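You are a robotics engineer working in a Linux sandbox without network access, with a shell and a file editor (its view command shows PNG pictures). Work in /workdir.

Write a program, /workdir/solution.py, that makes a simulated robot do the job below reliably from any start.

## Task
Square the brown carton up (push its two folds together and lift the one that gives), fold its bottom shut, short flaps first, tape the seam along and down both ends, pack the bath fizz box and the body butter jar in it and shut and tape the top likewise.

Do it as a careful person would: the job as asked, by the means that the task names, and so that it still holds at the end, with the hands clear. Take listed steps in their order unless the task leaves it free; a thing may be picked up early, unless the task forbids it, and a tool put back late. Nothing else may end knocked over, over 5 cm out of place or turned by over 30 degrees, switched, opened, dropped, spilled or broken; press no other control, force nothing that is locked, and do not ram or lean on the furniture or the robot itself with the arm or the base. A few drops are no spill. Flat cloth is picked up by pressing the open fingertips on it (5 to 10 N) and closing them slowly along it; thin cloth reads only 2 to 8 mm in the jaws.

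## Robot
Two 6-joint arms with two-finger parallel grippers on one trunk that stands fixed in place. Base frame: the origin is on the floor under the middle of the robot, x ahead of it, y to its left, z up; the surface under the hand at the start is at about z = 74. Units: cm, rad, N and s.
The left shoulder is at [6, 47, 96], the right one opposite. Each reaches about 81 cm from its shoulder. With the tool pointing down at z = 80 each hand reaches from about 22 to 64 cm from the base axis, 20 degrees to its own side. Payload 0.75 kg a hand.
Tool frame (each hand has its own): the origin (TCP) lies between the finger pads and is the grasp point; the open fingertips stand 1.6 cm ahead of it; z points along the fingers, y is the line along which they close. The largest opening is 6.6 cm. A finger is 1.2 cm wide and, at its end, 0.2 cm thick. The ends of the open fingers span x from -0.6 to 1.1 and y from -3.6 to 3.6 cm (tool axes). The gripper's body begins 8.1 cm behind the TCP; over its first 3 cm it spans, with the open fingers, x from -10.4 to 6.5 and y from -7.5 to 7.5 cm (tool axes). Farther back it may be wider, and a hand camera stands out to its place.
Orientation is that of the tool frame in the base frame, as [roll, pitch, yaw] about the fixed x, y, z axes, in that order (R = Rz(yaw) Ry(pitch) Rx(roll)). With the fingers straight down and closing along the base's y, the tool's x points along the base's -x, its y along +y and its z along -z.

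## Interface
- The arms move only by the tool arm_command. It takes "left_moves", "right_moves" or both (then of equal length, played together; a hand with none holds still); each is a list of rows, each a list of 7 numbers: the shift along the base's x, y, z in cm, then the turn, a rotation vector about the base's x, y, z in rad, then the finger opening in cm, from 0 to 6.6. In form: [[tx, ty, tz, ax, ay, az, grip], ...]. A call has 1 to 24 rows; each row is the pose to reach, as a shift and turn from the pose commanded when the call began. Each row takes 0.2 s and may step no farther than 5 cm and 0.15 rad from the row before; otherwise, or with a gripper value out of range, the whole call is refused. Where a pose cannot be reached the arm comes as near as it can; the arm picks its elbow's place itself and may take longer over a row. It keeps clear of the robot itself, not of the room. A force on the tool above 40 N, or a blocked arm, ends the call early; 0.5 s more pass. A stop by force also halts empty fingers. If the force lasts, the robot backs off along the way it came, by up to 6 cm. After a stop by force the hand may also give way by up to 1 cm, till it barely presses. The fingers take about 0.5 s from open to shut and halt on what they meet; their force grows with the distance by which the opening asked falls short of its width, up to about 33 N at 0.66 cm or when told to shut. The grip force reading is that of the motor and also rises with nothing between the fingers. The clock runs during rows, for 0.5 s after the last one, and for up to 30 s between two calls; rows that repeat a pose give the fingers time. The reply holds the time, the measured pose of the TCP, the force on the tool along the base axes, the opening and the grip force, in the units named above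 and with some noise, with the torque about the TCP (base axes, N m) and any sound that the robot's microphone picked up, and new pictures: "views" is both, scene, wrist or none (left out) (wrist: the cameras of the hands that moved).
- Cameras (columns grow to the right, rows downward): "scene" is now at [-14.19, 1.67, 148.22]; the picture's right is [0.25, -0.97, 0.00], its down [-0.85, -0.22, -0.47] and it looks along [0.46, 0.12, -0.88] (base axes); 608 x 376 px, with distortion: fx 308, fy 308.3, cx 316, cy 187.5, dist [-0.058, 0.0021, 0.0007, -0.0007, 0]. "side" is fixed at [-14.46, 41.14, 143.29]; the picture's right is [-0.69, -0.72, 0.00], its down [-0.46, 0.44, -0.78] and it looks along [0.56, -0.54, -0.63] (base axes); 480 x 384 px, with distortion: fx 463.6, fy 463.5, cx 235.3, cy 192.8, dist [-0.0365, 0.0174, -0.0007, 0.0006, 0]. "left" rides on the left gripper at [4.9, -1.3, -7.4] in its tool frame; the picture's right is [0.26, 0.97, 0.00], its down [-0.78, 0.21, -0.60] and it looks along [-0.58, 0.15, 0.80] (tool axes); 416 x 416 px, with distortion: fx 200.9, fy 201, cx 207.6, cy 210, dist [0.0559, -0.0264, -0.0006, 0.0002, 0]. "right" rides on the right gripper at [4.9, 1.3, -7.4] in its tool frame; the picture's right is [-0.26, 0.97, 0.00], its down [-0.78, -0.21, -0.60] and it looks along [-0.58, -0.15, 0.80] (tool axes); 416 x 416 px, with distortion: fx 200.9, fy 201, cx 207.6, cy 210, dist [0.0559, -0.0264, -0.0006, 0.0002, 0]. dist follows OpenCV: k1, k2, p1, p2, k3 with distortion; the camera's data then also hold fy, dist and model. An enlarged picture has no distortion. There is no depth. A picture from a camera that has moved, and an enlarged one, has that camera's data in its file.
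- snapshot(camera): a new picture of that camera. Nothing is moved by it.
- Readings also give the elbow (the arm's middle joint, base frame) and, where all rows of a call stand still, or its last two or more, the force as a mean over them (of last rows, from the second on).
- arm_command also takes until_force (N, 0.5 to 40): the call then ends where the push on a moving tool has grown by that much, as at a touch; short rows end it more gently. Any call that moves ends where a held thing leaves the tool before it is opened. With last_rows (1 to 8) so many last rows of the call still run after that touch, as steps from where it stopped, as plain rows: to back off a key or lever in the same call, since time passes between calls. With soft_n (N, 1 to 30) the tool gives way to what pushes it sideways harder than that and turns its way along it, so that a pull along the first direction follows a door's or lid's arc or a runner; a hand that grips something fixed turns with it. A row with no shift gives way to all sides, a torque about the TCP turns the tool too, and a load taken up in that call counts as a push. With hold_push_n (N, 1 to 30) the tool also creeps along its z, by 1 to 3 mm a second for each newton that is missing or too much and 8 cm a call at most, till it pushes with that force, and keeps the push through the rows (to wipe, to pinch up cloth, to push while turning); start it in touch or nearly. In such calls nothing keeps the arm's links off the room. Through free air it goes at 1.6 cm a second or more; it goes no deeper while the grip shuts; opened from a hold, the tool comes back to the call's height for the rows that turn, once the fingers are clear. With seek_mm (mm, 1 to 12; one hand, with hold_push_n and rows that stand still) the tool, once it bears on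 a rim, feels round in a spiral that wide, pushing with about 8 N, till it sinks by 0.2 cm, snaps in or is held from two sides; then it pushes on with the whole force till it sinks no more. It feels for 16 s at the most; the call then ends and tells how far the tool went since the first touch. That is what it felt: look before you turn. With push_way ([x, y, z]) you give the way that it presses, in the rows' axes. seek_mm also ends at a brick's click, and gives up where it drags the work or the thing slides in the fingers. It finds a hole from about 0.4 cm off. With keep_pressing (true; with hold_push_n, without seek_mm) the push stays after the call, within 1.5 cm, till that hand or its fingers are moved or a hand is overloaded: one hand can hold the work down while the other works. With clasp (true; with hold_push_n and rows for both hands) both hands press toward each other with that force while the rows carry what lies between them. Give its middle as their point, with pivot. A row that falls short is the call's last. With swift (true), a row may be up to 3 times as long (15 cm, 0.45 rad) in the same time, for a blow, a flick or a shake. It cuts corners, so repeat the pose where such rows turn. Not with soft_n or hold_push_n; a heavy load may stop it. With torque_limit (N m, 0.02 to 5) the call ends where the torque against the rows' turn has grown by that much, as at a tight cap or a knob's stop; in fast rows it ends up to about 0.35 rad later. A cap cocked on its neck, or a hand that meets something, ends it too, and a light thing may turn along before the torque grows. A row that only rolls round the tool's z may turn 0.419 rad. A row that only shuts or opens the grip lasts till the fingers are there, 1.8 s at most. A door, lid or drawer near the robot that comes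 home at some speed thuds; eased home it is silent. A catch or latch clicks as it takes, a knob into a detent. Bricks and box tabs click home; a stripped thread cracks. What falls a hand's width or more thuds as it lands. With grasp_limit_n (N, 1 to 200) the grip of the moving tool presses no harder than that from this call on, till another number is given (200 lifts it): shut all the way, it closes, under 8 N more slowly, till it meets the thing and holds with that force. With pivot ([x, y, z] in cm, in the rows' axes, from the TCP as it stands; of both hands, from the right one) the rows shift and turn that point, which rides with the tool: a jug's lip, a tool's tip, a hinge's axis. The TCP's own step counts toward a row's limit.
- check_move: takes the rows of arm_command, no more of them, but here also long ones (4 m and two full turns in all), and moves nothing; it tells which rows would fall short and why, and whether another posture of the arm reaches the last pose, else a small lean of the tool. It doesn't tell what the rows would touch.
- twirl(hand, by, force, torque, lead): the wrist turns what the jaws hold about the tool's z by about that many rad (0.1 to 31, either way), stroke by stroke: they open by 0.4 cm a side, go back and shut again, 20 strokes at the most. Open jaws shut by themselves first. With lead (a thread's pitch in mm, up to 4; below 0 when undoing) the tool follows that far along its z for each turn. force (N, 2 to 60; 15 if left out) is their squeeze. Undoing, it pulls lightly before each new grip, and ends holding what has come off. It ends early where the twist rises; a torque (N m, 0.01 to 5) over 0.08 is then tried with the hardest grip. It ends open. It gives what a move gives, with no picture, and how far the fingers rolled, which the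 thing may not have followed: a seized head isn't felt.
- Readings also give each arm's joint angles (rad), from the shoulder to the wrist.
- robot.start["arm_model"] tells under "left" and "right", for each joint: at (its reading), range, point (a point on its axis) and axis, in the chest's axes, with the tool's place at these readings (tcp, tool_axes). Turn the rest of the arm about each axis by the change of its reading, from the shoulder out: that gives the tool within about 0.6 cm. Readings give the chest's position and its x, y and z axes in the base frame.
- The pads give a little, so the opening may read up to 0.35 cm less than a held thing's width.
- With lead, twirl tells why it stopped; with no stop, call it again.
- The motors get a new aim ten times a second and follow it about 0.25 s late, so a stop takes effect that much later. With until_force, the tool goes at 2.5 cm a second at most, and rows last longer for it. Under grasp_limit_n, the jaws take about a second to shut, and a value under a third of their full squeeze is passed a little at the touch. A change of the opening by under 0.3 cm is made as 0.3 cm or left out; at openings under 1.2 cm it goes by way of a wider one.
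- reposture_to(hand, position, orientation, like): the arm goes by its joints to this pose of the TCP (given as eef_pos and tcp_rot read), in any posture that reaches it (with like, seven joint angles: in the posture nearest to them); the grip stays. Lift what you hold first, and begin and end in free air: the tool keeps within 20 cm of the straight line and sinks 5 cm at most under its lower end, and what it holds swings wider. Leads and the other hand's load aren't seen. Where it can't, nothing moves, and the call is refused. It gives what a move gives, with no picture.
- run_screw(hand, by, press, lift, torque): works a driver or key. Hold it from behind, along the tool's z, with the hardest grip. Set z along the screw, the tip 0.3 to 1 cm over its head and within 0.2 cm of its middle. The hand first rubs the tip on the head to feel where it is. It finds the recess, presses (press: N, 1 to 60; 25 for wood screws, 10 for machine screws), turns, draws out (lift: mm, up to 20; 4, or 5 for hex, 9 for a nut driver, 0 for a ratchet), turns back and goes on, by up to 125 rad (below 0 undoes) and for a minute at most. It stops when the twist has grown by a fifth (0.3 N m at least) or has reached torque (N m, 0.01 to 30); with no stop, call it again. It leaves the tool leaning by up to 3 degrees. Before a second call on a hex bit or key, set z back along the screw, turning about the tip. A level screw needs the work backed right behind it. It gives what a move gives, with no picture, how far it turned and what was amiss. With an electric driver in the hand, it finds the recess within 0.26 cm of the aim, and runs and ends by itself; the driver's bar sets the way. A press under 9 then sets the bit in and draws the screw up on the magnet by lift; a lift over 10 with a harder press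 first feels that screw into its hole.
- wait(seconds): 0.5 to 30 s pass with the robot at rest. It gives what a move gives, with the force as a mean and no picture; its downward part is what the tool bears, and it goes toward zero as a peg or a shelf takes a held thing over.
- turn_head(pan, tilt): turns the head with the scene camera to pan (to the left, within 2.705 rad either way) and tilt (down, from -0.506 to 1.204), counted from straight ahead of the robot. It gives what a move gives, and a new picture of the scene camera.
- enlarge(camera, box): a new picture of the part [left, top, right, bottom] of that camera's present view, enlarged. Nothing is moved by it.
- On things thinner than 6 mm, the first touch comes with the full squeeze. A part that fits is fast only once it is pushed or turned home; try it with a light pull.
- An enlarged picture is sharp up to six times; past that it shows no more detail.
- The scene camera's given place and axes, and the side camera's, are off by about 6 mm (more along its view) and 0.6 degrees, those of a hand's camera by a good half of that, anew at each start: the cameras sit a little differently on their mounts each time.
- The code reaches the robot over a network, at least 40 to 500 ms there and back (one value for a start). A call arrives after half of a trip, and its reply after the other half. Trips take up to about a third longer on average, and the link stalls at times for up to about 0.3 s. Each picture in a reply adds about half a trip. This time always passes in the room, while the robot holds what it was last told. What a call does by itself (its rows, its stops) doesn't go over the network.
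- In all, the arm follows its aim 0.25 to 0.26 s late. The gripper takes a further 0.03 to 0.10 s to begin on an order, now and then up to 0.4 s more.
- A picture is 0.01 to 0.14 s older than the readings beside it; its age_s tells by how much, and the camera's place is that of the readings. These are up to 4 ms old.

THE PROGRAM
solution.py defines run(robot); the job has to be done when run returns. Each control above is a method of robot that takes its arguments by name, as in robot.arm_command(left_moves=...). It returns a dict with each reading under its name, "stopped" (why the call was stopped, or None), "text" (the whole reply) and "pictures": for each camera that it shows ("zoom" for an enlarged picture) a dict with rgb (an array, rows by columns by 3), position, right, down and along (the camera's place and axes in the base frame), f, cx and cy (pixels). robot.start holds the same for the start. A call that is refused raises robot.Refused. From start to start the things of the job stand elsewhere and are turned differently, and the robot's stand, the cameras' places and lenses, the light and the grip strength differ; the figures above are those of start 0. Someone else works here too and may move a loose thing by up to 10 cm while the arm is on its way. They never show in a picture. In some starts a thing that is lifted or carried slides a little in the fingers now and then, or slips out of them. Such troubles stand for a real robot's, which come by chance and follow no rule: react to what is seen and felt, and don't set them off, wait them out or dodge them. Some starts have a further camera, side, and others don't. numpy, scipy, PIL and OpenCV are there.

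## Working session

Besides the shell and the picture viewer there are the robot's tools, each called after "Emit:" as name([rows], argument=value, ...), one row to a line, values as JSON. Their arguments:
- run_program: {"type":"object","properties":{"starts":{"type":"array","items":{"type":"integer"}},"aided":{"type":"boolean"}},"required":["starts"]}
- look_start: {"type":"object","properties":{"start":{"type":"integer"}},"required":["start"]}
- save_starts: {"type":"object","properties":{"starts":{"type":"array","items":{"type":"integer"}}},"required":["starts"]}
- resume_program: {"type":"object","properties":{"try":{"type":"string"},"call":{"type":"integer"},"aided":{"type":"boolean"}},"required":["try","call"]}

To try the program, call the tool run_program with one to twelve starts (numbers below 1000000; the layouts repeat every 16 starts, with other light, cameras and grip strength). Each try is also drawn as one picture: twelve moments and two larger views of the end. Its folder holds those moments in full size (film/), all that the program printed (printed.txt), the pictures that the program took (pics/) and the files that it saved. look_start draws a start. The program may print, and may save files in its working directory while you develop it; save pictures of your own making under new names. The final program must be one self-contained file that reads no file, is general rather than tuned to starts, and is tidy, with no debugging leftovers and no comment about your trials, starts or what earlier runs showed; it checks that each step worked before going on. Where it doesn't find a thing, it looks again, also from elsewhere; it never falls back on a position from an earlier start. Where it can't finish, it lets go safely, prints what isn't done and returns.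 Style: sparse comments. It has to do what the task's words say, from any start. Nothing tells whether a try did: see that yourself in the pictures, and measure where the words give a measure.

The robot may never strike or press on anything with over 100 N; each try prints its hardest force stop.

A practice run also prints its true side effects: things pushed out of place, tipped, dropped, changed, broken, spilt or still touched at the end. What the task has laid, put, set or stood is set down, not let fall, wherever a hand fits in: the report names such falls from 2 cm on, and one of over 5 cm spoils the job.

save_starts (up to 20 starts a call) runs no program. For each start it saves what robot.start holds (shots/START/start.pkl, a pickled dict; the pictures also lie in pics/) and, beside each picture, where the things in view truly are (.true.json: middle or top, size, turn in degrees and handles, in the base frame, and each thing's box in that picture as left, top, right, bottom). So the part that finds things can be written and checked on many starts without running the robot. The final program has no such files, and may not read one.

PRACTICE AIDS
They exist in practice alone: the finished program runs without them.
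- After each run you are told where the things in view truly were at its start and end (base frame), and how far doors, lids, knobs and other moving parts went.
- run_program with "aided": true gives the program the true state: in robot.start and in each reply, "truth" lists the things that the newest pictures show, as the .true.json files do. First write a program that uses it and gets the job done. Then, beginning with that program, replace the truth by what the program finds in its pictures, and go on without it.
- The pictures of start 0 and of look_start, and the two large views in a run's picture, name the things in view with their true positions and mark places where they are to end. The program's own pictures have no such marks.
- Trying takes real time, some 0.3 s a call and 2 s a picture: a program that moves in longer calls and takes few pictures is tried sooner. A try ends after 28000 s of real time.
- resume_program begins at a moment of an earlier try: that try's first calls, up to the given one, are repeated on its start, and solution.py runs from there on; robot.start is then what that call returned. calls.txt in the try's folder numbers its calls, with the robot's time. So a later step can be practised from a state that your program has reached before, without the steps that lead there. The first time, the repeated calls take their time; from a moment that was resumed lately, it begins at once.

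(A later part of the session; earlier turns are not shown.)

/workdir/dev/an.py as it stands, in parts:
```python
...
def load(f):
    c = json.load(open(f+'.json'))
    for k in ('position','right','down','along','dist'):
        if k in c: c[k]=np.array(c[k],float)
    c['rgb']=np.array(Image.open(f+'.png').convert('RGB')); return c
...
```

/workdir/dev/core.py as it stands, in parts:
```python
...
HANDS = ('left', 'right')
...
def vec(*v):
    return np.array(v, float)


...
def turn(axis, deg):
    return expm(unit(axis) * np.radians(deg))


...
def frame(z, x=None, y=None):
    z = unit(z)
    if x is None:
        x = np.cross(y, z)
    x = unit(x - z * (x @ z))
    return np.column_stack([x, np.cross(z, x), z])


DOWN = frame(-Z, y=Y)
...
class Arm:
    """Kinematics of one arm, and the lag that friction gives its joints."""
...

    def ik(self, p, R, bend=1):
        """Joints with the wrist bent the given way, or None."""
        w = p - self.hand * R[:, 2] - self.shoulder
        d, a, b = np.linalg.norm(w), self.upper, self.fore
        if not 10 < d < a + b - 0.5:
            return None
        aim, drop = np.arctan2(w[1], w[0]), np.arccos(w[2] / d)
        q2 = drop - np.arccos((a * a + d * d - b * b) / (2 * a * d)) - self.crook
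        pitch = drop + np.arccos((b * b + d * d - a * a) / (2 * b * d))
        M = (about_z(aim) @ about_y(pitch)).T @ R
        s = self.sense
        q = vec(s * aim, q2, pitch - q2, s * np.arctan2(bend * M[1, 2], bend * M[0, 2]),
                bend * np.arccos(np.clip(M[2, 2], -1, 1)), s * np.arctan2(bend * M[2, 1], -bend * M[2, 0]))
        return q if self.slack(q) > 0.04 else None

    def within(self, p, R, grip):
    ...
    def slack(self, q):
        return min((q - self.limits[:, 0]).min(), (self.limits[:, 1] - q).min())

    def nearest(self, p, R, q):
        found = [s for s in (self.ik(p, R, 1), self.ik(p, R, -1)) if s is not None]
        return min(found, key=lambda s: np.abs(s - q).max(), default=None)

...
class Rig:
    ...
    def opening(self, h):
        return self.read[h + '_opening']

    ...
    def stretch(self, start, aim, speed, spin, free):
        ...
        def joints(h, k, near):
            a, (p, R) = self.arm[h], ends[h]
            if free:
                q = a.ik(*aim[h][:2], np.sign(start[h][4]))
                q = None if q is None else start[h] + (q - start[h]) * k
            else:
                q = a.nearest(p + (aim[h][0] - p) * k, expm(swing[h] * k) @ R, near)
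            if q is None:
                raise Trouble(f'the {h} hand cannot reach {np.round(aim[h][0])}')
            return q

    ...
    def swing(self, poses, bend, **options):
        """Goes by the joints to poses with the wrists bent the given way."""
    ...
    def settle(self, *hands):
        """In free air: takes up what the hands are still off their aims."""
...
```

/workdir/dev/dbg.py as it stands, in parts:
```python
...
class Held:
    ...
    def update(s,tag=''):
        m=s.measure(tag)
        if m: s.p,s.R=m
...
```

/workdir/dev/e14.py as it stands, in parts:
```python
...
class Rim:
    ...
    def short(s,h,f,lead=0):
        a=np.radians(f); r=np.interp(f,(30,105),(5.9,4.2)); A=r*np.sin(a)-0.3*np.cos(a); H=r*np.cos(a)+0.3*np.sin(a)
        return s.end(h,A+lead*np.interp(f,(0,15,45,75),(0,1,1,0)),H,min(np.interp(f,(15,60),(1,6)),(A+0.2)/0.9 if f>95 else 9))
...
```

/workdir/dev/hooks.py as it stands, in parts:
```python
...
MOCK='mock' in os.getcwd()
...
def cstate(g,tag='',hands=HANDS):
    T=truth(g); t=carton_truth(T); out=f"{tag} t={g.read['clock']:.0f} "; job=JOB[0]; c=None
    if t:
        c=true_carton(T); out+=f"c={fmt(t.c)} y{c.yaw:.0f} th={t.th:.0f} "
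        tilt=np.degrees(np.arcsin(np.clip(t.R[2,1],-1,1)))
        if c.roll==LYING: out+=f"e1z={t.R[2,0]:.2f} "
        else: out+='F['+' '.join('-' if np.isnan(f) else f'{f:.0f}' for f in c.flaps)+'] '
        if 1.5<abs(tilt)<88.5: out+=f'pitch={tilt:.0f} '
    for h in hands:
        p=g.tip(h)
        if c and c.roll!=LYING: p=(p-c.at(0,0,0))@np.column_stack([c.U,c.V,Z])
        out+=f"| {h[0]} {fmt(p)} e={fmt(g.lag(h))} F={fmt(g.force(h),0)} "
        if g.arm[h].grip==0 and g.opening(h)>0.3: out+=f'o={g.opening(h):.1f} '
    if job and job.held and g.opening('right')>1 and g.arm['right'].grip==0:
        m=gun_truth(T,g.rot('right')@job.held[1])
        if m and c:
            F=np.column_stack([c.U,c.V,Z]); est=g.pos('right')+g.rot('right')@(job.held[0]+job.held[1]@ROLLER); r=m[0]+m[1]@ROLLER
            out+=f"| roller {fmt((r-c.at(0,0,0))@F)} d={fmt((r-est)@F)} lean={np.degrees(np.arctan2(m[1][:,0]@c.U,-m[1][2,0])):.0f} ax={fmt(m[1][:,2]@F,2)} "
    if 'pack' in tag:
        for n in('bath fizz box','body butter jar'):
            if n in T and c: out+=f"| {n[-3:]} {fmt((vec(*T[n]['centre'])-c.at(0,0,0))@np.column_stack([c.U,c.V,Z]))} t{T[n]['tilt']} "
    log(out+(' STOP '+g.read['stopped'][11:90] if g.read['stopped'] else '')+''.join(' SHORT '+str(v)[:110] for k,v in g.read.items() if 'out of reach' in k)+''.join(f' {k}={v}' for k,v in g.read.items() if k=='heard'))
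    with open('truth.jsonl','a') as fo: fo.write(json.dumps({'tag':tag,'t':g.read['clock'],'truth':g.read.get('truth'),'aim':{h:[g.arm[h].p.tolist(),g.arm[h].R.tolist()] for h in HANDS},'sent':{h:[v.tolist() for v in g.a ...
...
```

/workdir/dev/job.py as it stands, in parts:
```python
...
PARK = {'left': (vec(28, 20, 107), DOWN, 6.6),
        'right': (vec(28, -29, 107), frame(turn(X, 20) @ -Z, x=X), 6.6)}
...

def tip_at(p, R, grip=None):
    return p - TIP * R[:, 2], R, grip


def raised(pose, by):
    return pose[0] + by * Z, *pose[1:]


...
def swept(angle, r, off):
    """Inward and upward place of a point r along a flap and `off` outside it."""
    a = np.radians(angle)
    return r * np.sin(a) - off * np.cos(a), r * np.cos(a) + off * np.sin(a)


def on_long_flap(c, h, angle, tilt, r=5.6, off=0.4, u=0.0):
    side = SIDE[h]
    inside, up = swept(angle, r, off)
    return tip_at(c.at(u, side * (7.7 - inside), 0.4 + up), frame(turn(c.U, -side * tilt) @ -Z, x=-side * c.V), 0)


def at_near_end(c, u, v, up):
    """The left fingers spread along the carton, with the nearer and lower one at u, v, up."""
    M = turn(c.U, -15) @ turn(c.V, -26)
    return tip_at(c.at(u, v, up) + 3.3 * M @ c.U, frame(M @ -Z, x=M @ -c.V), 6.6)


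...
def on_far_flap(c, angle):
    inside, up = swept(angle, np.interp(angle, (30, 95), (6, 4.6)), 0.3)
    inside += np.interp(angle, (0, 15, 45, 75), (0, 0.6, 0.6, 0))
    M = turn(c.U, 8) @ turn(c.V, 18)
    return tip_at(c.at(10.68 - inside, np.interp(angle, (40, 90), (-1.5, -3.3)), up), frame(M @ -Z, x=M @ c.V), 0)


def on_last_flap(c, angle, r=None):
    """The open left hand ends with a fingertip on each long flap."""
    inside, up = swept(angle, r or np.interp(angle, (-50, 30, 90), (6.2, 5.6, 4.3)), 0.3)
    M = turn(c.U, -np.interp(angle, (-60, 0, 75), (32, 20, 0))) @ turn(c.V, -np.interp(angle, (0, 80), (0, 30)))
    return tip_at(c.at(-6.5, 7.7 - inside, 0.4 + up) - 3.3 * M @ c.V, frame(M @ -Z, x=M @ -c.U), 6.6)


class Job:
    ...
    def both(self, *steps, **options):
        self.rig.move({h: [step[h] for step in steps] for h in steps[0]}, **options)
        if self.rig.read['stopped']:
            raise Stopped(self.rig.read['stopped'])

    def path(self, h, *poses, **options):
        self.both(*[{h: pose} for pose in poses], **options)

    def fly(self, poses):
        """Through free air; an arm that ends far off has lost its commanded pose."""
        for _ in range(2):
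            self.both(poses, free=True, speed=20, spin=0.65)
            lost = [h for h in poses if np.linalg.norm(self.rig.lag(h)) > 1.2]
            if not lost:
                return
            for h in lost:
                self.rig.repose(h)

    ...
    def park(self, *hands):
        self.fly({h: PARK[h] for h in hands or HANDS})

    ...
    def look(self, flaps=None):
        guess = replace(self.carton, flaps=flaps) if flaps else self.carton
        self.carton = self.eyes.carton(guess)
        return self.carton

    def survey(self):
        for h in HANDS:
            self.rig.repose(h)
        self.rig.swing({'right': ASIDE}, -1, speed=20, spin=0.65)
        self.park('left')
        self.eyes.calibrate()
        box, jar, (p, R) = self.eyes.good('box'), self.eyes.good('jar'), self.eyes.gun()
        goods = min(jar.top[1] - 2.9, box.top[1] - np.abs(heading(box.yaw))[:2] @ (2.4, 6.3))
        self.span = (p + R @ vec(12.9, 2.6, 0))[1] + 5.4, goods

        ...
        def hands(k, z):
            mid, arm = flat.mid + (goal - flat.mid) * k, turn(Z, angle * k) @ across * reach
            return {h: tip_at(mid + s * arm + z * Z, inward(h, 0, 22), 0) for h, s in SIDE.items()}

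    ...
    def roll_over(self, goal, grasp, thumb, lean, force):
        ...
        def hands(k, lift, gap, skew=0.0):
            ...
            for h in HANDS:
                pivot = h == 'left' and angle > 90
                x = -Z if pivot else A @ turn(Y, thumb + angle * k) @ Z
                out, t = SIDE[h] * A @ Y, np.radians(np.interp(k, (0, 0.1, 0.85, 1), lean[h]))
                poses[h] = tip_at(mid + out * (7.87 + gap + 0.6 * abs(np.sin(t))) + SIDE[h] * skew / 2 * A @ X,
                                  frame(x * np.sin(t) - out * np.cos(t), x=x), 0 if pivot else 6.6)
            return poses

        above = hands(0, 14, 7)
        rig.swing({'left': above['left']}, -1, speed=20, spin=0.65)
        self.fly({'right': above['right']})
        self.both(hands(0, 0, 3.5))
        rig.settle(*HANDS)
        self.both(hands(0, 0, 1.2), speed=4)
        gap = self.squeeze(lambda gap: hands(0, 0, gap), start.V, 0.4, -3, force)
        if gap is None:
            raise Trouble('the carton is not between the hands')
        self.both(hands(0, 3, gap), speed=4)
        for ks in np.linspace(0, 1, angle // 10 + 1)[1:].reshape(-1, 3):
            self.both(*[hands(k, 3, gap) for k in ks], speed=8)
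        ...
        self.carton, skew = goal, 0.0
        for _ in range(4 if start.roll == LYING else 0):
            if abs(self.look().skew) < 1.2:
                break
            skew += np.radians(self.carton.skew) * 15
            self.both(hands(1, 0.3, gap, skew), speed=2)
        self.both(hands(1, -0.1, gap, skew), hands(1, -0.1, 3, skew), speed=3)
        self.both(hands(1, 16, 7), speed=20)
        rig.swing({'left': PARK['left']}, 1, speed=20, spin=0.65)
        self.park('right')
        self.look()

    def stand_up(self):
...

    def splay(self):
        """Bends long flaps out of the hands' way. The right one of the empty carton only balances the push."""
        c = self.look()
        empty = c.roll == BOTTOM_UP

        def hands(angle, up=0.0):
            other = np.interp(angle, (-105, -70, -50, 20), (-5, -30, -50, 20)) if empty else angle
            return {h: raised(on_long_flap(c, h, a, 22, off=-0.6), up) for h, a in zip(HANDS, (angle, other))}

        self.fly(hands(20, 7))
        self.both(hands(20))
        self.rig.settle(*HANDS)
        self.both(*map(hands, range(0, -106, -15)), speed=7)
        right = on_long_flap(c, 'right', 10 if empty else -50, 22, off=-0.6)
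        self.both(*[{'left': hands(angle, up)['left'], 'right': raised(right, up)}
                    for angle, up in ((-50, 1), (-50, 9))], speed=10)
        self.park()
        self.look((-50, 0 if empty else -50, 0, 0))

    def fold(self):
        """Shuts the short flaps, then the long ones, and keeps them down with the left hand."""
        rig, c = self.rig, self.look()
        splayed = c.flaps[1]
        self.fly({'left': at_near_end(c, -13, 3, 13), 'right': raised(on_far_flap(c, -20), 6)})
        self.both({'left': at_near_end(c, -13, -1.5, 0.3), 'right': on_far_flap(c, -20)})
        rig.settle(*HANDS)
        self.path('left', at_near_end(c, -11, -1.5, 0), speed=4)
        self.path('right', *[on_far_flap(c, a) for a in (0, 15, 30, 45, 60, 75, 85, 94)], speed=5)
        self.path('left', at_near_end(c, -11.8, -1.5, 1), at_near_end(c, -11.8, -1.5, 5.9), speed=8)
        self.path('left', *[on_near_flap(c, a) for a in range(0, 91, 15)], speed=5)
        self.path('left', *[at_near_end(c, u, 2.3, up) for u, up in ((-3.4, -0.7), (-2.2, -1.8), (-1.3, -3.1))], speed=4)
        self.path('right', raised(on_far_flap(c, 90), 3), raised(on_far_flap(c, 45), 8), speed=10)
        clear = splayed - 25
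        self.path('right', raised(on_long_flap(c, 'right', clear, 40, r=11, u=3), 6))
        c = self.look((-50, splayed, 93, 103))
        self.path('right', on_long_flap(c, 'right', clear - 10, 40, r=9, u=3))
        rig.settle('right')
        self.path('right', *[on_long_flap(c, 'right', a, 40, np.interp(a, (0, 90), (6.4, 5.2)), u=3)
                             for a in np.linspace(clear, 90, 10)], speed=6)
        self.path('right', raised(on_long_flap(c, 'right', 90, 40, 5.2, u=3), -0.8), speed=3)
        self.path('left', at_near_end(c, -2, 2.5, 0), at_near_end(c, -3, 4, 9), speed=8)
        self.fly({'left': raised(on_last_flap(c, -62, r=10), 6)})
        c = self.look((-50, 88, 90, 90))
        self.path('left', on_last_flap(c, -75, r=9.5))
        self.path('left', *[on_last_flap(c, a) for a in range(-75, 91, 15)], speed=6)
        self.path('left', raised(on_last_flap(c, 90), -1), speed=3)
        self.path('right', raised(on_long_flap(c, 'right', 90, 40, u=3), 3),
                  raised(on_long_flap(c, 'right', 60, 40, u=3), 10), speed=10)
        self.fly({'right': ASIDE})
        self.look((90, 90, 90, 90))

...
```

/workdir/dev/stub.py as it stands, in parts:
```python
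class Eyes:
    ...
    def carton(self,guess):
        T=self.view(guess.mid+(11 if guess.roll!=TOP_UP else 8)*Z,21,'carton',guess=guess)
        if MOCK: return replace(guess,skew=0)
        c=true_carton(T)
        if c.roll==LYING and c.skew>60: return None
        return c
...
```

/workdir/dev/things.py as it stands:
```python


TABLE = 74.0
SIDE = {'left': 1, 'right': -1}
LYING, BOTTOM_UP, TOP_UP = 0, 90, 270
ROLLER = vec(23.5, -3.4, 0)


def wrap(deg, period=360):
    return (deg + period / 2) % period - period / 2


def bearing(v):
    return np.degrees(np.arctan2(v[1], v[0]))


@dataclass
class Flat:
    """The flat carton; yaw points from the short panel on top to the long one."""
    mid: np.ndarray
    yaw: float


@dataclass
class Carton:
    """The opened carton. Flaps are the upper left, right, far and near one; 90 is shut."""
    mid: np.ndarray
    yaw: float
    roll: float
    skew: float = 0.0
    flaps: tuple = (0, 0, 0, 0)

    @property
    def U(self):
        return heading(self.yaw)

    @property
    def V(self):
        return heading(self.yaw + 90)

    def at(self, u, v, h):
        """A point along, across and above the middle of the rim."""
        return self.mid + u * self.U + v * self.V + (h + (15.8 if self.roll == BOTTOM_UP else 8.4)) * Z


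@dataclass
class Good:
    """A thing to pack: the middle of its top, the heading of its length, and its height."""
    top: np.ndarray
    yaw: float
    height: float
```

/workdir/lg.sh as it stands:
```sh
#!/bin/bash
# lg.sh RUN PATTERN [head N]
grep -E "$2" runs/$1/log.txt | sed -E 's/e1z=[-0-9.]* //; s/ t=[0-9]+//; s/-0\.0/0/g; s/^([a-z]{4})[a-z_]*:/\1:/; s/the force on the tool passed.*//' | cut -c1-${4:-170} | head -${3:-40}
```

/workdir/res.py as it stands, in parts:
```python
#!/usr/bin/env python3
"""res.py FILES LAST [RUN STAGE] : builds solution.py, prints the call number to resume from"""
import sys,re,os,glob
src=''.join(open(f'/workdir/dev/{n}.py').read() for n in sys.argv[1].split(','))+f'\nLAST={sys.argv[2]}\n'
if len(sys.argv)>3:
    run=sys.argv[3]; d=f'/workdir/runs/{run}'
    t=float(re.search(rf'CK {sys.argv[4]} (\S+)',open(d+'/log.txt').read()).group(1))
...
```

```bash
cd /workdir && python3 - <<'EOF'
s=open('dev/job.py').read()
s=s.replace("M = turn(c.U, 8) @ turn(c.V, 18)","M = turn(c.U, np.interp(angle, (30, 90), (22, 8))) @ turn(c.V, np.interp(angle, (0, 90), (6, 17)))")
open('dev/job.py','w').write(s)
EOF
./res.py core,things,stub,job,hooks 99 && python3 dev/mock.py 7 2>&1 | tail -3;  ./res.py core,things,stub,job,hooks 7 053_start7 2
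```

```text
left qmin [ 0.26 -0.1   0.89 -2.36 -1.41 -1.52] qmax [1.39 0.96 2.26 0.86 1.6  3.01]
right qmin [-0.39 -0.68  0.71 -2.96 -1.66 -2.79] qmax [1.88 0.83 2.65 1.32 1.68 2.08]
right near singular {177: np.float64(0.3), 176: np.float64(0.2)}
resume 053_start7 call ['108', '162.6', 's', 'wait']
```

Emit:
resume_program(try="053_start7", call=108, aided=true)

```text
start 7: the program ran to its end; ended at 182 s after 11 calls; force stops 0; side effects: none; picture: runs/055_start7/film.png
truly, at the start (base frame, cm): brown carton middle [36.2, 8.2, 74.2], turned -105.0 degrees; bath fizz box middle [46.1, 31.9, 77.4], turned -83.0 degrees; brown carton inside top [32.6, 9.1, 81.8], turned -105.0 degrees; body butter jar middle [37.0, 31.3, 77.6], turned -86.0 degrees; brown carton back wall middle [32.4, -6.3, 75.1], turned to 178.0 degrees (shut 90.0, open 0.0); brown carton back top flap middle [40.3, -8.4, 75.1], turned to 0.0 degrees (shut 90.0, open 0.0); brown carton back bottom flap middle [24.5, -4.3, 75.1], turned to 0.0 degrees (shut 90.0, open 0.0); brown carton left wall middle [36.9, 11.1, 74.8], turned to 2.0 degrees (shut 90.0, open 0.0); brown carton front top flap middle [44.0, 6.1, 74.2], turned to 0.0 degrees (shut 90.0, open 0.0); brown carton left top flap middle [44.4, 9.1, 74.8], turned to 0.0 degrees (shut 90.0, open 0.0); brown carton front bottom flap middle [28.3, 10.2, 74.2], turned to 0.0 degrees (shut 90.0, open 0.0); brown carton left bottom flap middle [29.4, 13.0, 74.8], turned to 0.0 degrees (shut 90.0, open 0.0); order board middle [41.3, 31.6, 74.4], turned -86.0 degrees; carton leaflet middle [69.9, 0.7, 87.3], turned -85.0 degrees; red tape gun middle [41.0, -38.0, 76.9], turned 10.0 degrees
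truly, at the end (base frame, cm): brown carton middle [35.1, 3.5, 85.9], turned 169.0 degrees; bath fizz box middle [46.1, 31.9, 77.4], turned -83.0 degrees; brown carton inside top [33.5, -4.0, 89.6], turned 169.0 degrees; body butter jar middle [37.0, 31.3, 77.6], turned -86.0 degrees; brown carton left bottom flap middle [44.1, -6.2, 93.6], turned to 0.0 degrees (shut 90.0, open 0.0); brown carton right bottom flap middle [23.2, -1.9, 93.6], turned to 0.0 degrees (shut 90.0, open 0.0); brown carton left wall middle [44.1, -6.2, 85.9], turned to 91.0 degrees (shut 90.0, open 0.0); brown carton back bottom flap middle [32.1, -12.6, 93.9], turned to -15.4 degrees (shut 90.0, open 0.0); brown carton front bottom flap middle [35.6, 6.2, 92.9], turned to -46.1 degrees (shut 90.0, open 0.0); brown carton right wall middle [23.2, -1.9, 85.9], turned to 91.0 degrees (shut 90.0, open 0.0); brown carton back wall middle [32.3, -11.6, 85.9], turned to 89.0 degrees (shut 90.0, open 0.0); brown carton left top flap middle [44.1, -6.2, 78.2], turned to 0.0 degrees (shut 90.0, open 0.0); brown carton right top flap middle [23.2, -1.9, 78.2], turned to 0.1 degrees (shut 90.0, open 0.0); brown carton back top flap middle [32.3, -11.6, 77.8], turned to 0.3 degrees (shut 90.0, open 0.0); brown carton front top flap middle [35.1, 3.4, 77.8], turned to 1.2 degrees (shut 90.0, open 0.0); carton leaflet middle [69.9, 0.7, 87.3], turned -85.0 degrees
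truly, parts that move: brown carton back wall turns from 90 (shut) to 0 (open) degrees: 178 at the start, 89 to 178 on the way, 89 at the end; brown carton back top flap turns from 90 (shut) to 0 (open) degrees: 0 at the start, 0 to 0.3 on the way, 0.3 at the end; brown carton back bottom flap turns from 90 (shut) to 0 (open) degrees: 0 at the start, -18.6 to 0 on the way, -15.4 at the end; brown carton left wall turns from 90 (shut) to 0 (open) degrees: 2 at the start, 2 to 91 on the way, 91 at the end; brown carton front top flap turns from 90 (shut) to 0 (open) degrees: 0 at the start, 0 to 3.1 on the way, 1.2 at the end; brown carton left top flap turns from 90 (shut) to 0 (open) degrees: 0 at the start, 0 to 0 on the way, 0 at the end; brown carton front bottom flap turns from 90 (shut) to 0 (open) degrees: 0 at the start, -92.9 to 0 on the way, -46.1 at the end; brown carton left bottom flap turns from 90 (shut) to 0 (open) degrees: 0 at the start, 0 to 0 on the way, 0 at the end
FAILED in fold Trouble('a wrist would have to flip over')
```

```bash
cd /workdir && ./lg.sh 055_start7 "spla|fold" 12 190; grep -A12 FAILED runs/055_start7/log.txt | grep -E "line|self" | cut -c1-150; cat dev/mock.py | cut -c1-200
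```

```text
== 3 splay
spla:9 c=33.7,-4.2,85.9 y-11 th=91 F[0 0 0 0] | l -0.1,5.1,12.3 e=-0.1,-0.1,-0.1 F=-9,14,-4 | r 0.1,-5.2,12.4 e=0.1,0.0,0 F=-7,-10,-4 
spla:10 c=33.7,-4.1,85.9 y-11 th=90 F[-2 -0 0 0] | l -0.2,4.8,5.4 e=-0.2,-0.2,-0.1 F=3,-4,8 | r -0.1,-5.3,5.6 e=-0.1,0.1,0.1 F=2,2,8 
spla:11 c=33.7,-4.1,85.9 y-11 th=90 F[-4 -2 0 0] | l -0.2,5.1,5.2 e=-0.3,0.0,-0.2 F=-3,1,-0 | r 0,-5.3,5.4 e=0,0.1,-0.1 F=4,5,6 
spla:12 c=33.7,-3.7,86.0 y-11 th=91 F[-93 -19 0 0] | l 0.0,12.4,0.0 e=-0.2,-0.3,0.5 F=-0,-2,9 | r 0.1,-8.1,6.2 e=0.1,0.0,0.2 F=-8,-8,-2 
spla:14 c=33.7,-4.1,85.9 y-12 th=91 F[-46 -15 0 0] | l -0.1,11.5,13.6 e=0,0.0,0.2 F=-0,0,-6 | r 0.2,-6.3,14.9 e=0.1,0,0.1 F=-1,-0,-8 
spla:16 c=33.7,-4.1,85.9 y-12 th=91 F[-46 -15 0 0] | l -10.5,22.5,16.0 e=-0.1,0.1,0.4 F=8,-9,4 | r -0.8,-25.1,16.2 e=-0.1,0,0.5 F=7,6,4 
== 4 fold
fold:4 c=33.7,-4.1,85.9 y-12 th=91 F[-46 -15 0 0] | l -10.1,3.3,14.4 e=0,-0.1,0.0 F=-2,12,-3 | r 12.9,-1.5,11.4 e=-0.1,0.0,-0.2 F=-16,-12,-9 
  File "solution.py", line 489, in both
    self.rig.move({h: [step[h] for step in steps] for h in steps[0]}, **options)
  File "solution.py", line 971, in logged
    ok=_move(self,paths,*a,**k); cstate(self,caller(),tuple(paths)); return ok
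  File "solution.py", line 253, in move
    rows = self.plan(paths, min(speed, 20), min(spin, 0.65), free, loads or {})
  File "solution.py", line 235, in plan
    for row in self.stretch(dict(q), last, speed, spin, free):
  File "solution.py", line 224, in stretch
"""Dry run: python3 dev/mock.py START  (ideal arms, static truth)."""
import warnings; warnings.simplefilter("ignore")
import sys,os,pickle,json,copy,runpy,numpy as np
sys.path.insert(0,'/workdir/dev'); os.chdir('/workdir')
from core import *
from lay import L
class Mock:
    class Refused(Exception): pass
    def __init__(s,n):
        s.start=pickle.load(open(f'/workdir/shots/{n%16}/start.pkl','rb'))
        T=dict(L[n%16]); T.setdefault('red tape gun',{'name':'red tape gun','centre':[41,-43,76.9],'yaw':10,'tilt':0,'handles':[[32.1,-46.3,76.9]]})
        s.start['truth']=list(T.values()); s.r={k:v for k,v in s.start.items() if k not in('pictures','arm_model')}; s.r['stopped']=None; s.r['text']=''
        s.arm={h:Arm(s.start,h) for h in HANDS}; s.q={h:np.array(s.start[h+'_joint angles'])[s.arm[h].used] for h in HANDS}
        s.cmd={h:s.arm[h].fk(s.q[h])[:2] for h in HANDS}; s.trace=[]; s.calls=0
    def put(s,h,p,R,like=None):
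        a=s.arm[h]; q=a.nearest(p,R,s.q[h] if like is None else like)
        if q is None: print('MOCK miss',h,p); q=s.q[h]
        if like is None and np.abs(q-s.q[h]).max()>0.45: print('MOCK jump',h,np.round(p),np.round(q,2),np.round(s.q[h],2))
        s.q[h]=q; s.r[h+'_eef_pos']=list(p); s.r[h+'_tcp_rot']=list(Rot.from_matrix(R).as_euler('xyz')); s.r[h+'_joint angles']=list(np.insert(q,2,0))
    def reply(s,dt=0.5,pics=()):
        s.r['clock']+=dt; s.calls+=1; r=dict(s.r); r['pictures']={k:s.start['pictures'].get(k,s.start['pictures']['scene']) for k in pics}; return r
    def arm_command(s,left_moves=None,right_moves=None,**o):
        M={h:m for h,m in(('left',left_moves),('right',right_moves)) if m}; n=len(next(iter(M.values())))
        for i in range(n):
            for h,m in M.items():
                p,R=s.cmd[h]; s.put(h,p+m[i][:3],expm(m[i][3:6])@R); s.r[h+'_opening']=m[i][6]
            s.trace.append((s.calls,dict(s.q),{h:s.r[h+'_opening'] for h in HANDS}))
        for h,m in M.items(): p,R=s.cmd[h]; s.cmd[h]=(p+m[-1][:3],expm(m[-1][3:6])@R)
        return s.reply(0.2*n+0.7)
    def reposture_to(s,hand,position,orientation,like=None):
        R=Rot.from_euler('xyz',orientation).as_matrix(); s.put(hand,np.array(position),R,np.delete(like,2)); s.cmd[hand]=(np.array(position),R); return s.reply(2)
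    def snapshot(s,camera): return s.reply(.2,[camera])
    def enlarge(s,camera,box): return s.reply(.2,['zoom'])
    def turn_head(s,pan,tilt): return s.reply(1,['scene'])
    def wait(s,seconds): return s.reply(seconds)
if __name__=='__main__':
    n=int(sys.argv[1]); m=Mock(n); d=f'/tmp/mock_start{n}'; os.makedirs(d,exist_ok=True); os.chdir(d); os.system('rm -f *')
    try: runpy.run_path('/workdir/solution.py')['run'](m)
    finally:
        print('calls',m.calls,'clock',round(m.r['clock']))
        for h in HANDS:
            Q=np.array([t[1][h] for t in m.trace]); print(h,'qmin',Q.min(0).round(2),'qmax',Q.max(0).round(2))
        for h in HANDS:
            c=sorted({(t[0],round(abs(t[1][h][4]),1)) for t in m.trace if abs(t[1][h][4])<0.27}); c and print(h,'near singular',dict(c[::-1]))
        pickle.dump(m.trace,open('trace.pkl','wb'))
```

```bash
cd /workdir && python3 - <<'EOF'
s=open('dev/job.py').read()
s=s.replace("(-1.5, -3.3)), up), frame(M @ -Z, x=M @ c.V), 0)","(-1.5, -3.3)), up), frame(M @ -Z, x=M @ -c.V), 0)")
s=s.replace("(-105, -70, -50, 20), (-5, -30, -50, 20)","(-105, -70, -50, -35, 20), (-5, -28, -42, -35, 20)")
open('dev/job.py','w').write(s)
s=open('dev/stub.py').read()
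s=s.replace("if MOCK: return replace(guess,skew=0)","if MOCK: return replace(guess,skew=0,mid=guess.mid+JIT[0]*(guess.roll!=getattr(self,'was',None)),yaw=guess.yaw+JIT[1]*(guess.roll!=getattr(self,'was',None))),setattr(self,'was',guess.roll)\n        if MOCK: pass").replace("return replace(guess,skew=0,mid","return (replace(guess,skew=0,mid").replace("setattr(self,'was',guess.roll)\n        if MOCK: pass","setattr(self,'was',guess.roll))[0]")
s="\nimport os\nJIT=(lambda v:(vec(v[0],v[1],0),v[2]))([float(x) for x in os.environ.get('JIT','0,0,0').split(',')])\n"+s
open('dev/stub.py','w').write(s)
EOF
./res.py core,things,stub,job,hooks 99 && for j in 0,0,0 2,2,6 -2,2,-6 2,-2,-6 -2,-2,6; do echo $j; JIT=$j python3 dev/mock.py 7 2>&1 | grep -E "Trouble:|in (fold|tape|pack|splay|roll_over|take_gun|return_gun)|MOCK" | head -3 | cut -c1-150; done;  ./res.py core,things,stub,job,hooks 7 053_start7 2
```

```text
0,0,0
FAILED in fold Trouble('a wrist would have to flip over')
  File "/workdir/solution.py", line 757, in fold
<run_path>.Trouble: a wrist would have to flip over
2,2,6
FAILED in fold Trouble('a wrist would have to flip over')
  File "/workdir/solution.py", line 748, in fold
<run_path>.Trouble: a wrist would have to flip over
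-2,2,-6
FAILED in splay Trouble('the right hand cannot reach [ 29.  -9. 104.]')
  File "/workdir/solution.py", line 733, in splay
<run_path>.Trouble: the right hand cannot reach [ 29.  -9. 104.]
2,-2,-6
FAILED in fold Trouble('a wrist would have to flip over')
  File "/workdir/solution.py", line 757, in fold
<run_path>.Trouble: a wrist would have to flip over
-2,-2,6
FAILED in fold Trouble('a wrist would have to flip over')
  File "/workdir/solution.py", line 748, in fold
<run_path>.Trouble: a wrist would have to flip over
resume 053_start7 call ['108', '162.6', 's', 'wait']
```

```bash
cd /workdir && python3 - <<'EOF'
s=open('dev/job.py').read()
a=s.index("BEND = "); b=s.index("def tip_at")
s=s[:a]+'''PARK = {('left', 1): (vec(28, 20, 107), DOWN, 6.6),
        ('right', 1): (vec(28, -29, 107), turn(X, 15) @ DOWN, 6.6),
        ('right', -1): (vec(28, -29, 107), frame(turn(X, 20) @ -Z, x=X), 6.6)}
ASIDE = (vec(30, -50, 106), *PARK['right', -1][1:])
FAST = dict(speed=20, spin=0.65)


'''+s[b:]
s=s.replace("self.both(poses, free=True, speed=20, spin=0.65)","self.both(poses, free=True, **FAST)")
s=s.replace("self.fly({h: PARK[h] for h in hands or HANDS})","self.fly({h: PARK[h, np.sign(self.rig.arm[h].q[4])] for h in hands or HANDS})")
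s=s.replace("self.rig.swing({'right': ASIDE}, -1, speed=20, spin=0.65)","self.rig.swing({'right': ASIDE}, -1, **FAST)")
s=s.replace("""        above = hands(0, 14, 7)
        rig.swing({'left': above['left']}, -1, speed=20, spin=0.65)
        self.fly({'right': above['right']})
""","""        rig.swing(hands(0, 14, 7), -1, **FAST)
""")
s=s.replace("""        rig.swing({'left': PARK['left']}, 1, speed=20, spin=0.65)
        self.park('right')
""","""        rig.swing({h: PARK[h, 1] for h in HANDS}, 1, **FAST)
""")
s=s.replace("""        self.fly({'right': ASIDE})
        self.look((90, 90, 90, 90))""","""        self.park('right')
        rig.swing({'right': ASIDE}, -1, **FAST)
        self.look((90, 90, 90, 90))""")
s=s.replace('''        c = self.look()
        empty = c.roll == BOTTOM_UP
''','''        c = self.look()
        empty = c.roll == BOTTOM_UP
        if self.rig.arm['right'].q[4] < 0: self.rig.swing({'right': PARK['right', 1]}, 1, **FAST)  # TEMP
''')
open('dev/job.py','w').write(s)
EOF
./res.py core,things,stub,job,hooks 99 && for j in 0,0,0 2,2,6 -2,2,-6 2,-2,-6 -2,-2,6; do echo $j; JIT=$j python3 dev/mock.py 7 2>&1 | grep -E "Trouble:|in (fold|tape|pack|splay|roll_over|take_gun|return_gun)|MOCK" | head -3 | cut -c1-150; done;  ./res.py core,things,stub,job,hooks 7 053_start7 2
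```

```text
0,0,0
2,2,6
FAILED in fold Trouble('a wrist would have to flip over')
  File "/workdir/solution.py", line 747, in fold
<run_path>.Trouble: a wrist would have to flip over
-2,2,-6
2,-2,-6
-2,-2,6
FAILED in fold Trouble('a wrist would have to flip over')
  File "/workdir/solution.py", line 747, in fold
<run_path>.Trouble: a wrist would have to flip over
resume 053_start7 call ['108', '162.6', 's', 'wait']
```

```bash
cd /workdir && sed -n 747p solution.py; python3 - <<'EOF'
import sys,pickle; sys.path.insert(0,'dev')
import numpy as np
ns={}; exec(open('dev/core.py').read()+open('dev/things.py').read()+open('dev/job.py').read(),ns); globals().update(ns)
np.set_printoptions(precision=2,suppress=True)
st=pickle.load(open('shots/0/start.pkl','rb')); a=Arm(st,'left'); a.limits=a.limits*3
for roll,mid in((90,(32.5,-6)),(270,(38,-4))):
  for yaw in(-22,-14,-6):
    c=Carton(vec(*mid,74),yaw,roll)
    print(roll,yaw,[a.ik(*p[:2])[[3,4,5]].round(2).tolist() for p in(at_near_end(c,-13,3,13),at_near_end(c,-13,-1.5,0),at_near_end(c,-1.3,2.3,-3))])
EOF
```

```text
        self.both({'left': at_near_end(c, -13, -1.5, 0.3), 'right': on_far_flap(c, -20)})
90 -22 [[-0.23, 1.03, 2.59], [-0.35, 0.71, 2.8], [-0.18, 0.67, 2.45]]
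90 -14 [[-0.32, 1.1, 2.81], [-0.43, 0.81, 3.01], [-0.3, 0.71, 2.69]]
90 -6 [[-0.39, 1.2, 2.99], [-0.47, 0.92, -3.12], [-0.39, 0.77, 2.91]]
270 -22 [[-0.18, 0.77, 2.47], [-0.36, 0.47, 2.74], [-0.11, 0.51, 2.3]]
270 -14 [[-0.3, 0.83, 2.73], [-0.47, 0.57, 2.99], [-0.27, 0.53, 2.59]]
270 -6 [[-0.39, 0.92, 2.95], [-0.53, 0.69, -3.11], [-0.4, 0.58, 2.85]]
```

```bash
cd /workdir && python3 - <<'EOF'
s=open('dev/core.py').read()
s=s.replace('''    def ik(self, p, R, bend=1):
        """Joints with the wrist bent the given way, or None."""''','''    def ik(self, p, R, bend=1, roll=0.0):
        """Joints with the wrist bent the given way, or None. The last one may stop a little short."""''')
s=s.replace('''        return q if self.slack(q) > 0.04 else None
''','''        limit = self.limits[5, 1] - 0.05
        q[5] = np.clip(min((k for k in q[5] + 2 * np.pi * np.arange(-1, 2) if abs(k) < limit + 0.35),
                           key=lambda k: abs(k - roll)), -limit, limit)
        return q if self.slack(q) > 0.04 else None
''')
s=s.replace("(self.ik(p, R, 1), self.ik(p, R, -1))","(self.ik(p, R, 1, q[5]), self.ik(p, R, -1, q[5]))")
s=s.replace("q = a.ik(*aim[h][:2], np.sign(start[h][4]))","q = a.ik(*aim[h][:2], np.sign(start[h][4]), start[h][5])")
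open('dev/core.py','w').write(s)
EOF
./res.py core,things,stub,job,hooks 99 && for j in 0,0,0 2,2,7 -2,2,-7 2,-2,-7 -2,-2,7; do echo $j; JIT=$j python3 dev/mock.py 7 2>&1 | grep -E "Trouble:|in (fold|tape|pack|splay|roll_over|take_gun|return_gun)|MOCK" | head -3 | cut -c1-150; done;  ./res.py core,things,stub,job,hooks 7 053_start7 2
```

```text
0,0,0
2,2,7
-2,2,-7
2,-2,-7
-2,-2,7
resume 053_start7 call ['108', '162.6', 's', 'wait']
```

Emit:
resume_program(try="053_start7", call=108, aided=true)

```text
start 7: the program ran to its end; ended at 275 s after 57 calls; force stops 0; side effects: order carton front bottom is still touched; order gun is still touched; order carton right bottom is still touched; picture: runs/056_start7/film.png
truly, at the start (base frame, cm): brown carton middle [36.2, 8.2, 74.2], turned -105.0 degrees; bath fizz box middle [46.1, 31.9, 77.4], turned -83.0 degrees; brown carton inside top [32.6, 9.1, 81.8], turned -105.0 degrees; body butter jar middle [37.0, 31.3, 77.6], turned -86.0 degrees; brown carton back wall middle [32.4, -6.3, 75.1], turned to 178.0 degrees (shut 90.0, open 0.0); brown carton back top flap middle [40.3, -8.4, 75.1], turned to 0.0 degrees (shut 90.0, open 0.0); brown carton back bottom flap middle [24.5, -4.3, 75.1], turned to 0.0 degrees (shut 90.0, open 0.0); brown carton left wall middle [36.9, 11.1, 74.8], turned to 2.0 degrees (shut 90.0, open 0.0); brown carton front top flap middle [44.0, 6.1, 74.2], turned to 0.0 degrees (shut 90.0, open 0.0); brown carton left top flap middle [44.4, 9.1, 74.8], turned to 0.0 degrees (shut 90.0, open 0.0); brown carton front bottom flap middle [28.3, 10.2, 74.2], turned to 0.0 degrees (shut 90.0, open 0.0); brown carton left bottom flap middle [29.4, 13.0, 74.8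], turned to 0.0 degrees (shut 90.0, open 0.0); order board middle [41.3, 31.6, 74.4], turned -86.0 degrees; carton leaflet middle [69.9, 0.7, 87.3], turned -85.0 degrees; red tape gun middle [41.0, -38.0, 76.9], turned 10.0 degrees
truly, at the end (base frame, cm): brown carton middle [54.5, -1.3, 86.4], turned 171.0 degrees; bath fizz box middle [46.1, 31.9, 77.4], turned -83.0 degrees; brown carton inside top [53.3, -9.1, 89.6], turned 171.0 degrees; body butter jar middle [37.0, 31.3, 77.6], turned -86.0 degrees; brown carton right bottom flap middle [39.1, -5.9, 93.7], turned to 5.1 degrees (shut 90.0, open 0.0); red tape gun middle [37.3, -37.7, 103.2], turned 21.0 degrees; brown carton front bottom flap middle [54.6, -0.7, 94.4], turned to -16.3 degrees (shut 90.0, open 0.0); brown carton right wall middle [38.9, -5.3, 86.0], turned to 56.4 degrees (shut 90.0, open 0.0); brown carton back bottom flap middle [44.2, -13.8, 93.7], turned to -9.3 degrees (shut 90.0, open 0.0); brown carton back wall middle [44.4, -12.7, 85.6], turned to 123.6 degrees (shut 90.0, open 0.0); brown carton left bottom flap middle [58.5, -7.9, 93.3], turned to 29.7 degrees (shut 90.0, open 0.0); brown carton right top flap middle [38.8, -4.6, 78.3], turned to -4.7 degrees (shut 90.0, open 0.0); brown carton left wall middle [60.0, -8.8, 86.0], turned to 56.4 degrees (shut 90.0, open 0.0); brown carton front top flap middle [54.6, -0.8, 78.2], turned to -0.3 degrees (shut 90.0, open 0.0); brown carton back top flap middle [44.6, -11.4, 77.7], turned to 12.9 degrees (shut 90.0, open 0.0); brown carton left top flap middle [60.0, -8.3, 78.3], turned to 1.4 degrees (shut 90.0, open 0.0)
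truly, parts that move: brown carton back wall turns from 90 (shut) to 0 (open) degrees: 178 at the start, 89 to 178 on the way, 123.6 at the end; brown carton back top flap turns from 90 (shut) to 0 (open) degrees: 0 at the start, 0 to 12.9 on the way, 12.9 at the end; brown carton back bottom flap turns from 90 (shut) to 0 (open) degrees: 0 at the start, -15.9 to 0 on the way, -9.3 at the end; brown carton left wall turns from 90 (shut) to 0 (open) degrees: 2 at the start, 2 to 91 on the way, 56.4 at the end; brown carton front top flap turns from 90 (shut) to 0 (open) degrees: 0 at the start, -0.4 to 3.8 on the way, -0.3 at the end; brown carton left top flap turns from 90 (shut) to 0 (open) degrees: 0 at the start, 0 to 1.4 on the way, 1.4 at the end; brown carton front bottom flap turns from 90 (shut) to 0 (open) degrees: 0 at the start, -96.4 to 0 on the way, -16.3 at the end; brown carton left bottom flap turns from 90 (shut) to 0 (open) degrees: 0 at the start, 0 to 91.2 on the way, 29.7 at the end
FAILED in tape Trouble('the right hand cannot reach [ 62. -28. 118.]')
```

```bash
cd /workdir && ./lg.sh 056_start7 "fold" 22 150
```

```text
== 4 fold
fold:4 c=33.7,-3.8,85.9 y-11 th=91 F[-48 -12 0 0] | l -10.1,3.3,14.4 e=-0.1,0,0 F=-3,12,-3 | r 12.9,-1.4,11.4 e=-0.1,0.1,-0.2 F=-17,-13,-8 
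fold:5 c=33.7,-3.8,85.9 y-11 th=91 F[-48 -12 0 0] | l -10.2,-1.1,1.4 e=-0.1,0.0,-0.2 F=0,-2,5 | r 12.9,-1.5,5.5 e=-0.1,0.1,0 F=6,5,6 
fold:6 c=33.7,-3.8,85.9 y-11 th=91 F[-48 -12 0 0] | l -10.2,-1.2,1.6 e=-0.1,0,-0.1 F=-4,13,-1 | r 12.9,-1.5,5.4 e=-0.1,0.1,-0.1 F=-15,-11,-4 
fold:7 c=33.8,-3.8,85.9 y-11 th=90 F[-48 -12 0 0] | l -8.3,-1.2,1.3 e=-0.1,-0.1,-0.1 F=-4,13,-0 
fold:8 c=34.0,-4.6,85.9 y-18 th=88 F[-48 -12 90 0] | r 5.7,-1.6,0.4 e=0,0.2,0.4 F=-12,-8,1 
fold:9 c=34.0,-4.6,85.9 y-18 th=88 F[-48 -12 91 0] | l -9.3,-1.4,7.4 e=-0.1,0,0.1 F=0,0,-8 
fold:10 c=39.1,-6.0,85.9 y-24 th=88 F[-48 -12 78 6] | l -8.3,1.9,2.0 e=-0.1,0,0.3 F=5,-14,-0 
fold:11 c=42.0,-7.9,85.9 y-24 th=73 F[-48 -12 51 6] | l -7.9,2.6,0.2 e=0.1,-0.7,1.8 F=-5,7,12 
fold:12 c=42.1,-7.9,85.9 y-24 th=74 F[-48 -12 51 7] | r -2.9,0.1,12.5 e=0,0.0,0.3 F=0,-2,-6 
fold:14 c=42.1,-7.9,85.9 y-24 th=74 F[-48 -12 51 7] | r -3.3,-13.4,15.8 e=-0.2,-0.1,0.8 F=11,5,3 
fold:16 c=42.1,-7.9,85.9 y-24 th=74 F[-48 -12 51 7] | r 3.0,-14.5,6.4 e=0,0,0.1 F=2,2,6 
fold:17 c=42.1,-7.9,85.9 y-24 th=74 F[-48 -12 51 7] | r 3.1,-14.6,6.1 e=0.0,-0.1,-0.2 F=0,-2,5 
fold:18 c=43.3,-4.0,86.1 y-2 th=55 F[-48 -10 48 11] pitch=-88 | r 0.8,-7.4,0.6 e=0.0,0.0,-0.2 F=3,1,5 
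fold:20 c=43.4,-4.0,86.0 y-2 th=56 F[-48 -10 48 11] | r 0.7,-7.3,0.1 e=0.1,0.1,0.1 F=3,0,7 
fold:21 c=51.1,-3.7,85.9 y-5 th=68 F[-47 -9 40 5] | l -7.3,-0.8,10.5 e=-0.1,0.0,0.1 F=0,-1,-6 
fold:22 c=51.1,-3.7,85.9 y-5 th=68 F[-47 -9 40 5] | l -10.2,10.4,12.8 e=-0.1,0.1,0.2 F=14,-11,3 
fold:24 c=51.1,-3.7,85.9 y-5 th=68 F[-47 -9 40 5] | l -6.5,14.1,4.7 e=0,0,0.4 F=13,-9,1 
fold:25 c=50.0,-4.3,86.4 y2 th=46 F[-16 -5 24 3] pitch=-84 | l -4.0,1.8,3.2 e=1.2,0.5,2.5 F=14,-13,11 
fold:26 c=50.0,-4.4,86.3 y3 th=45 F[-16 -5 24 4] pitch=-85 | l -3.9,1.7,3.2 e=1.3,0.3,3.4 F=9,-4,18 
fold:27 c=49.6,-6.8,86.0 y-8 th=56 F[-16 -9 29 5] pitch=-87 | r 4.3,0.4,13.3 e=0.0,0,-0.2 F=-22,-12,-8 
fold:29 c=49.5,-6.9,86.0 y-9 th=56 F[-16 -9 30 5] pitch=-87 | r -18.3,-24.8,16.4 e=-0.3,-0.1,0.7 F=8,3,5 
```

```bash
cd /workdir && python3 - <<'EOF'
s=open('dev/job.py').read()
a=s.index("def at_near_end("); b=s.index("def on_last_flap(")
s=s[:a]+'''def astride(c, angle, tilt, opening, r=5.7, ahead=0.0):
    """The right fingers about the right flap; the outer one is `ahead` of its face."""
    inside, up = swept(angle, r, 0.18 - ahead)
    R = frame(turn(c.U, tilt) @ -Z, x=-c.U)
    return tip_at(c.at(7.3, inside - 7.7, 0.4 + up) + R[:, 1] * opening / 2, R, opening)


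def on_end(c, h, u, v, up, opening=6.6, lean=26):
    """Fingers spread along the carton, with the one nearer to the robot at u, v, up."""
    side = SIDE[h]
    M = turn(c.U, -13 if h == 'left' else 24) @ turn(c.V, -side * lean)
    return tip_at(c.at(u, v, up) + M @ c.U * opening / 2, frame(M @ -Z, x=M @ c.V * -side), opening)


def on_far_flap(c, angle):
    """In the end the second finger stands behind the far wall, where it keeps the carton from sliding."""
    inside, up = swept(angle, np.interp(angle, (30, 100), (5.9, 4.6)), 0.3)
    inside += np.interp(angle, (0, 15, 45, 75), (0, 0.8, 0.8, 0))
    return on_end(c, 'right', 10.68 - inside, -0.5, up, np.interp(angle, (15, 60), (1, 5.6)),
                  np.interp(angle, (0, 60), (12, 25)))


def on_near_flap(c, angle):
    inside, up = swept(angle, 5.9, 0.3)
    return on_end(c, 'left', inside - 10.68, np.interp(angle, (40, 90), (-0.3, 2.3)), up)


'''+s[b:]
a=s.index("    def splay(self)"); b=s.index("        self.fly({'left': raised(on_last_flap(c, -62")
s=s[:a]+'''    def splay(self):
        """Bends the long flaps outward, so that they stay out of the way."""
        c = self.look()
        if self.rig.arm['right'].q[4] < 0: self.rig.swing({'right': PARK['right', 1]}, 1, **FAST)  # TEMP

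        def hands(angle, up=0.0):
            return {h: raised(on_long_flap(c, h, angle, 22, off=-0.6), up) for h in HANDS}

        self.fly(hands(20, 7))
        self.both(hands(20))
        self.rig.settle(*HANDS)
        self.both(*map(hands, range(0, -106, -15)), speed=7)
        self.both(hands(-80), hands(-50, 1), hands(-50, 9), speed=12)
        self.park()
        self.look((-50, -50, 0, 0))

    def fold(self):
        """Shuts the short flaps, then the long ones, and keeps them down with the left hand."""
        rig, c = self.rig, self.look()
        self.fly({'left': on_end(c, 'left', -13, 3, 13), 'right': on_end(c, 'right', 12.7, -4, 11, 1, 12)})
        self.both({'left': on_end(c, 'left', -13, -0.5, 0.3), 'right': on_end(c, 'right', 12.7, -0.5, 5.9, 1, 12)})
        rig.settle(*HANDS)
        self.path('left', on_end(c, 'left', -11, -0.5, 0), speed=4)
        self.path('right', *[on_far_flap(c, a) for a in (0, 15, 30, 45, 60, 75, 90, 100)], speed=5)
        self.path('left', on_end(c, 'left', -11.8, -0.5, 1), on_end(c, 'left', -11.8, -0.3, 5.9), speed=8)
        self.path('left', *[on_near_flap(c, a) for a in range(0, 91, 15)], speed=5)
        self.path('left', *[on_end(c, 'left', u, 2.3, up) for u, up in ((-3.6, -0.9), (-2.4, -2), (-1.3, -3.1))], speed=4)
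        self.path('right', on_end(c, 'right', 7, -1, 3, 5.6), on_end(c, 'right', 9, -8, 10, 5.6), speed=8)
        self.fly({'right': raised(astride(c, -50, 40, 4.5, 12, -2), 3)})
        c = self.look((-50, -50, 95, 103))
        start = c.flaps[1]
        self.path('right', astride(c, start, -start, 4.5, 10, -2))
        rig.settle('right')
        self.path('right', astride(c, start, -start, 4.5, ahead=-2), speed=6)
        self.path('right', astride(c, start, -start, 0, ahead=0.18), grasp_limit_n=4)
        for a in np.linspace(start, 36, 8)[1:]: self.path('right', astride(c, a, np.interp(a, (-90, -10, 36), (90, 10, -8)), 0, ahead=0.18), speed=6)
        self.path('right', astride(c, 38, 0, 3.5, 5.5), grasp_limit_n=200, speed=3)
        for a in (50, 60, 70, 80, 90): self.path('right', astride(c, a, np.interp(a, (38, 70), (0, 35)), 3.5, np.interp(a, (38, 90), (5.5, 5))), speed=5)
        self.path('right', astride(c, 90, 35, 3.5, 5, 0.8), speed=3)
        self.path('left', on_end(c, 'left', -2, 2.5, 0), on_end(c, 'left', -3, 4, 9), speed=8)
'''+s[b:]
s=s.replace("""        self.path('right', raised(on_long_flap(c, 'right', 90, 40, u=3), 3),
                  raised(on_long_flap(c, 'right', 60, 40, u=3), 10), speed=10)
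""","""        self.path('right', astride(c, 90, 35, 3.5, 5, -3), astride(c, 90, 35, 3.5, 0, -12), speed=10)
""")
open('dev/job.py','w').write(s)
s=open('dev/hooks.py').read()
s=s.replace("if g.arm[h].grip==0 and g.opening(h)>0.3:","if g.arm[h].grip==0 and g.opening(h)>0.15:")
open('dev/hooks.py','w').write(s)
EOF
./res.py core,things,stub,job,hooks 99 && for j in 0,0,0 2,2,7 -2,2,-7 2,-2,-7 -2,-2,7; do echo $j; JIT=$j python3 dev/mock.py 7 2>&1 | grep -E "Trouble:|in (fold|tape|pack|splay|roll_over|take_gun|return_gun)|MOCK" | head -3 | cut -c1-150; done;  ./res.py core,things,stub,job,hooks 4 053_start7 2
```

```text
0,0,0
2,2,7
-2,2,-7
2,-2,-7
-2,-2,7
resume 053_start7 call ['108', '162.6', 's', 'wait']
```

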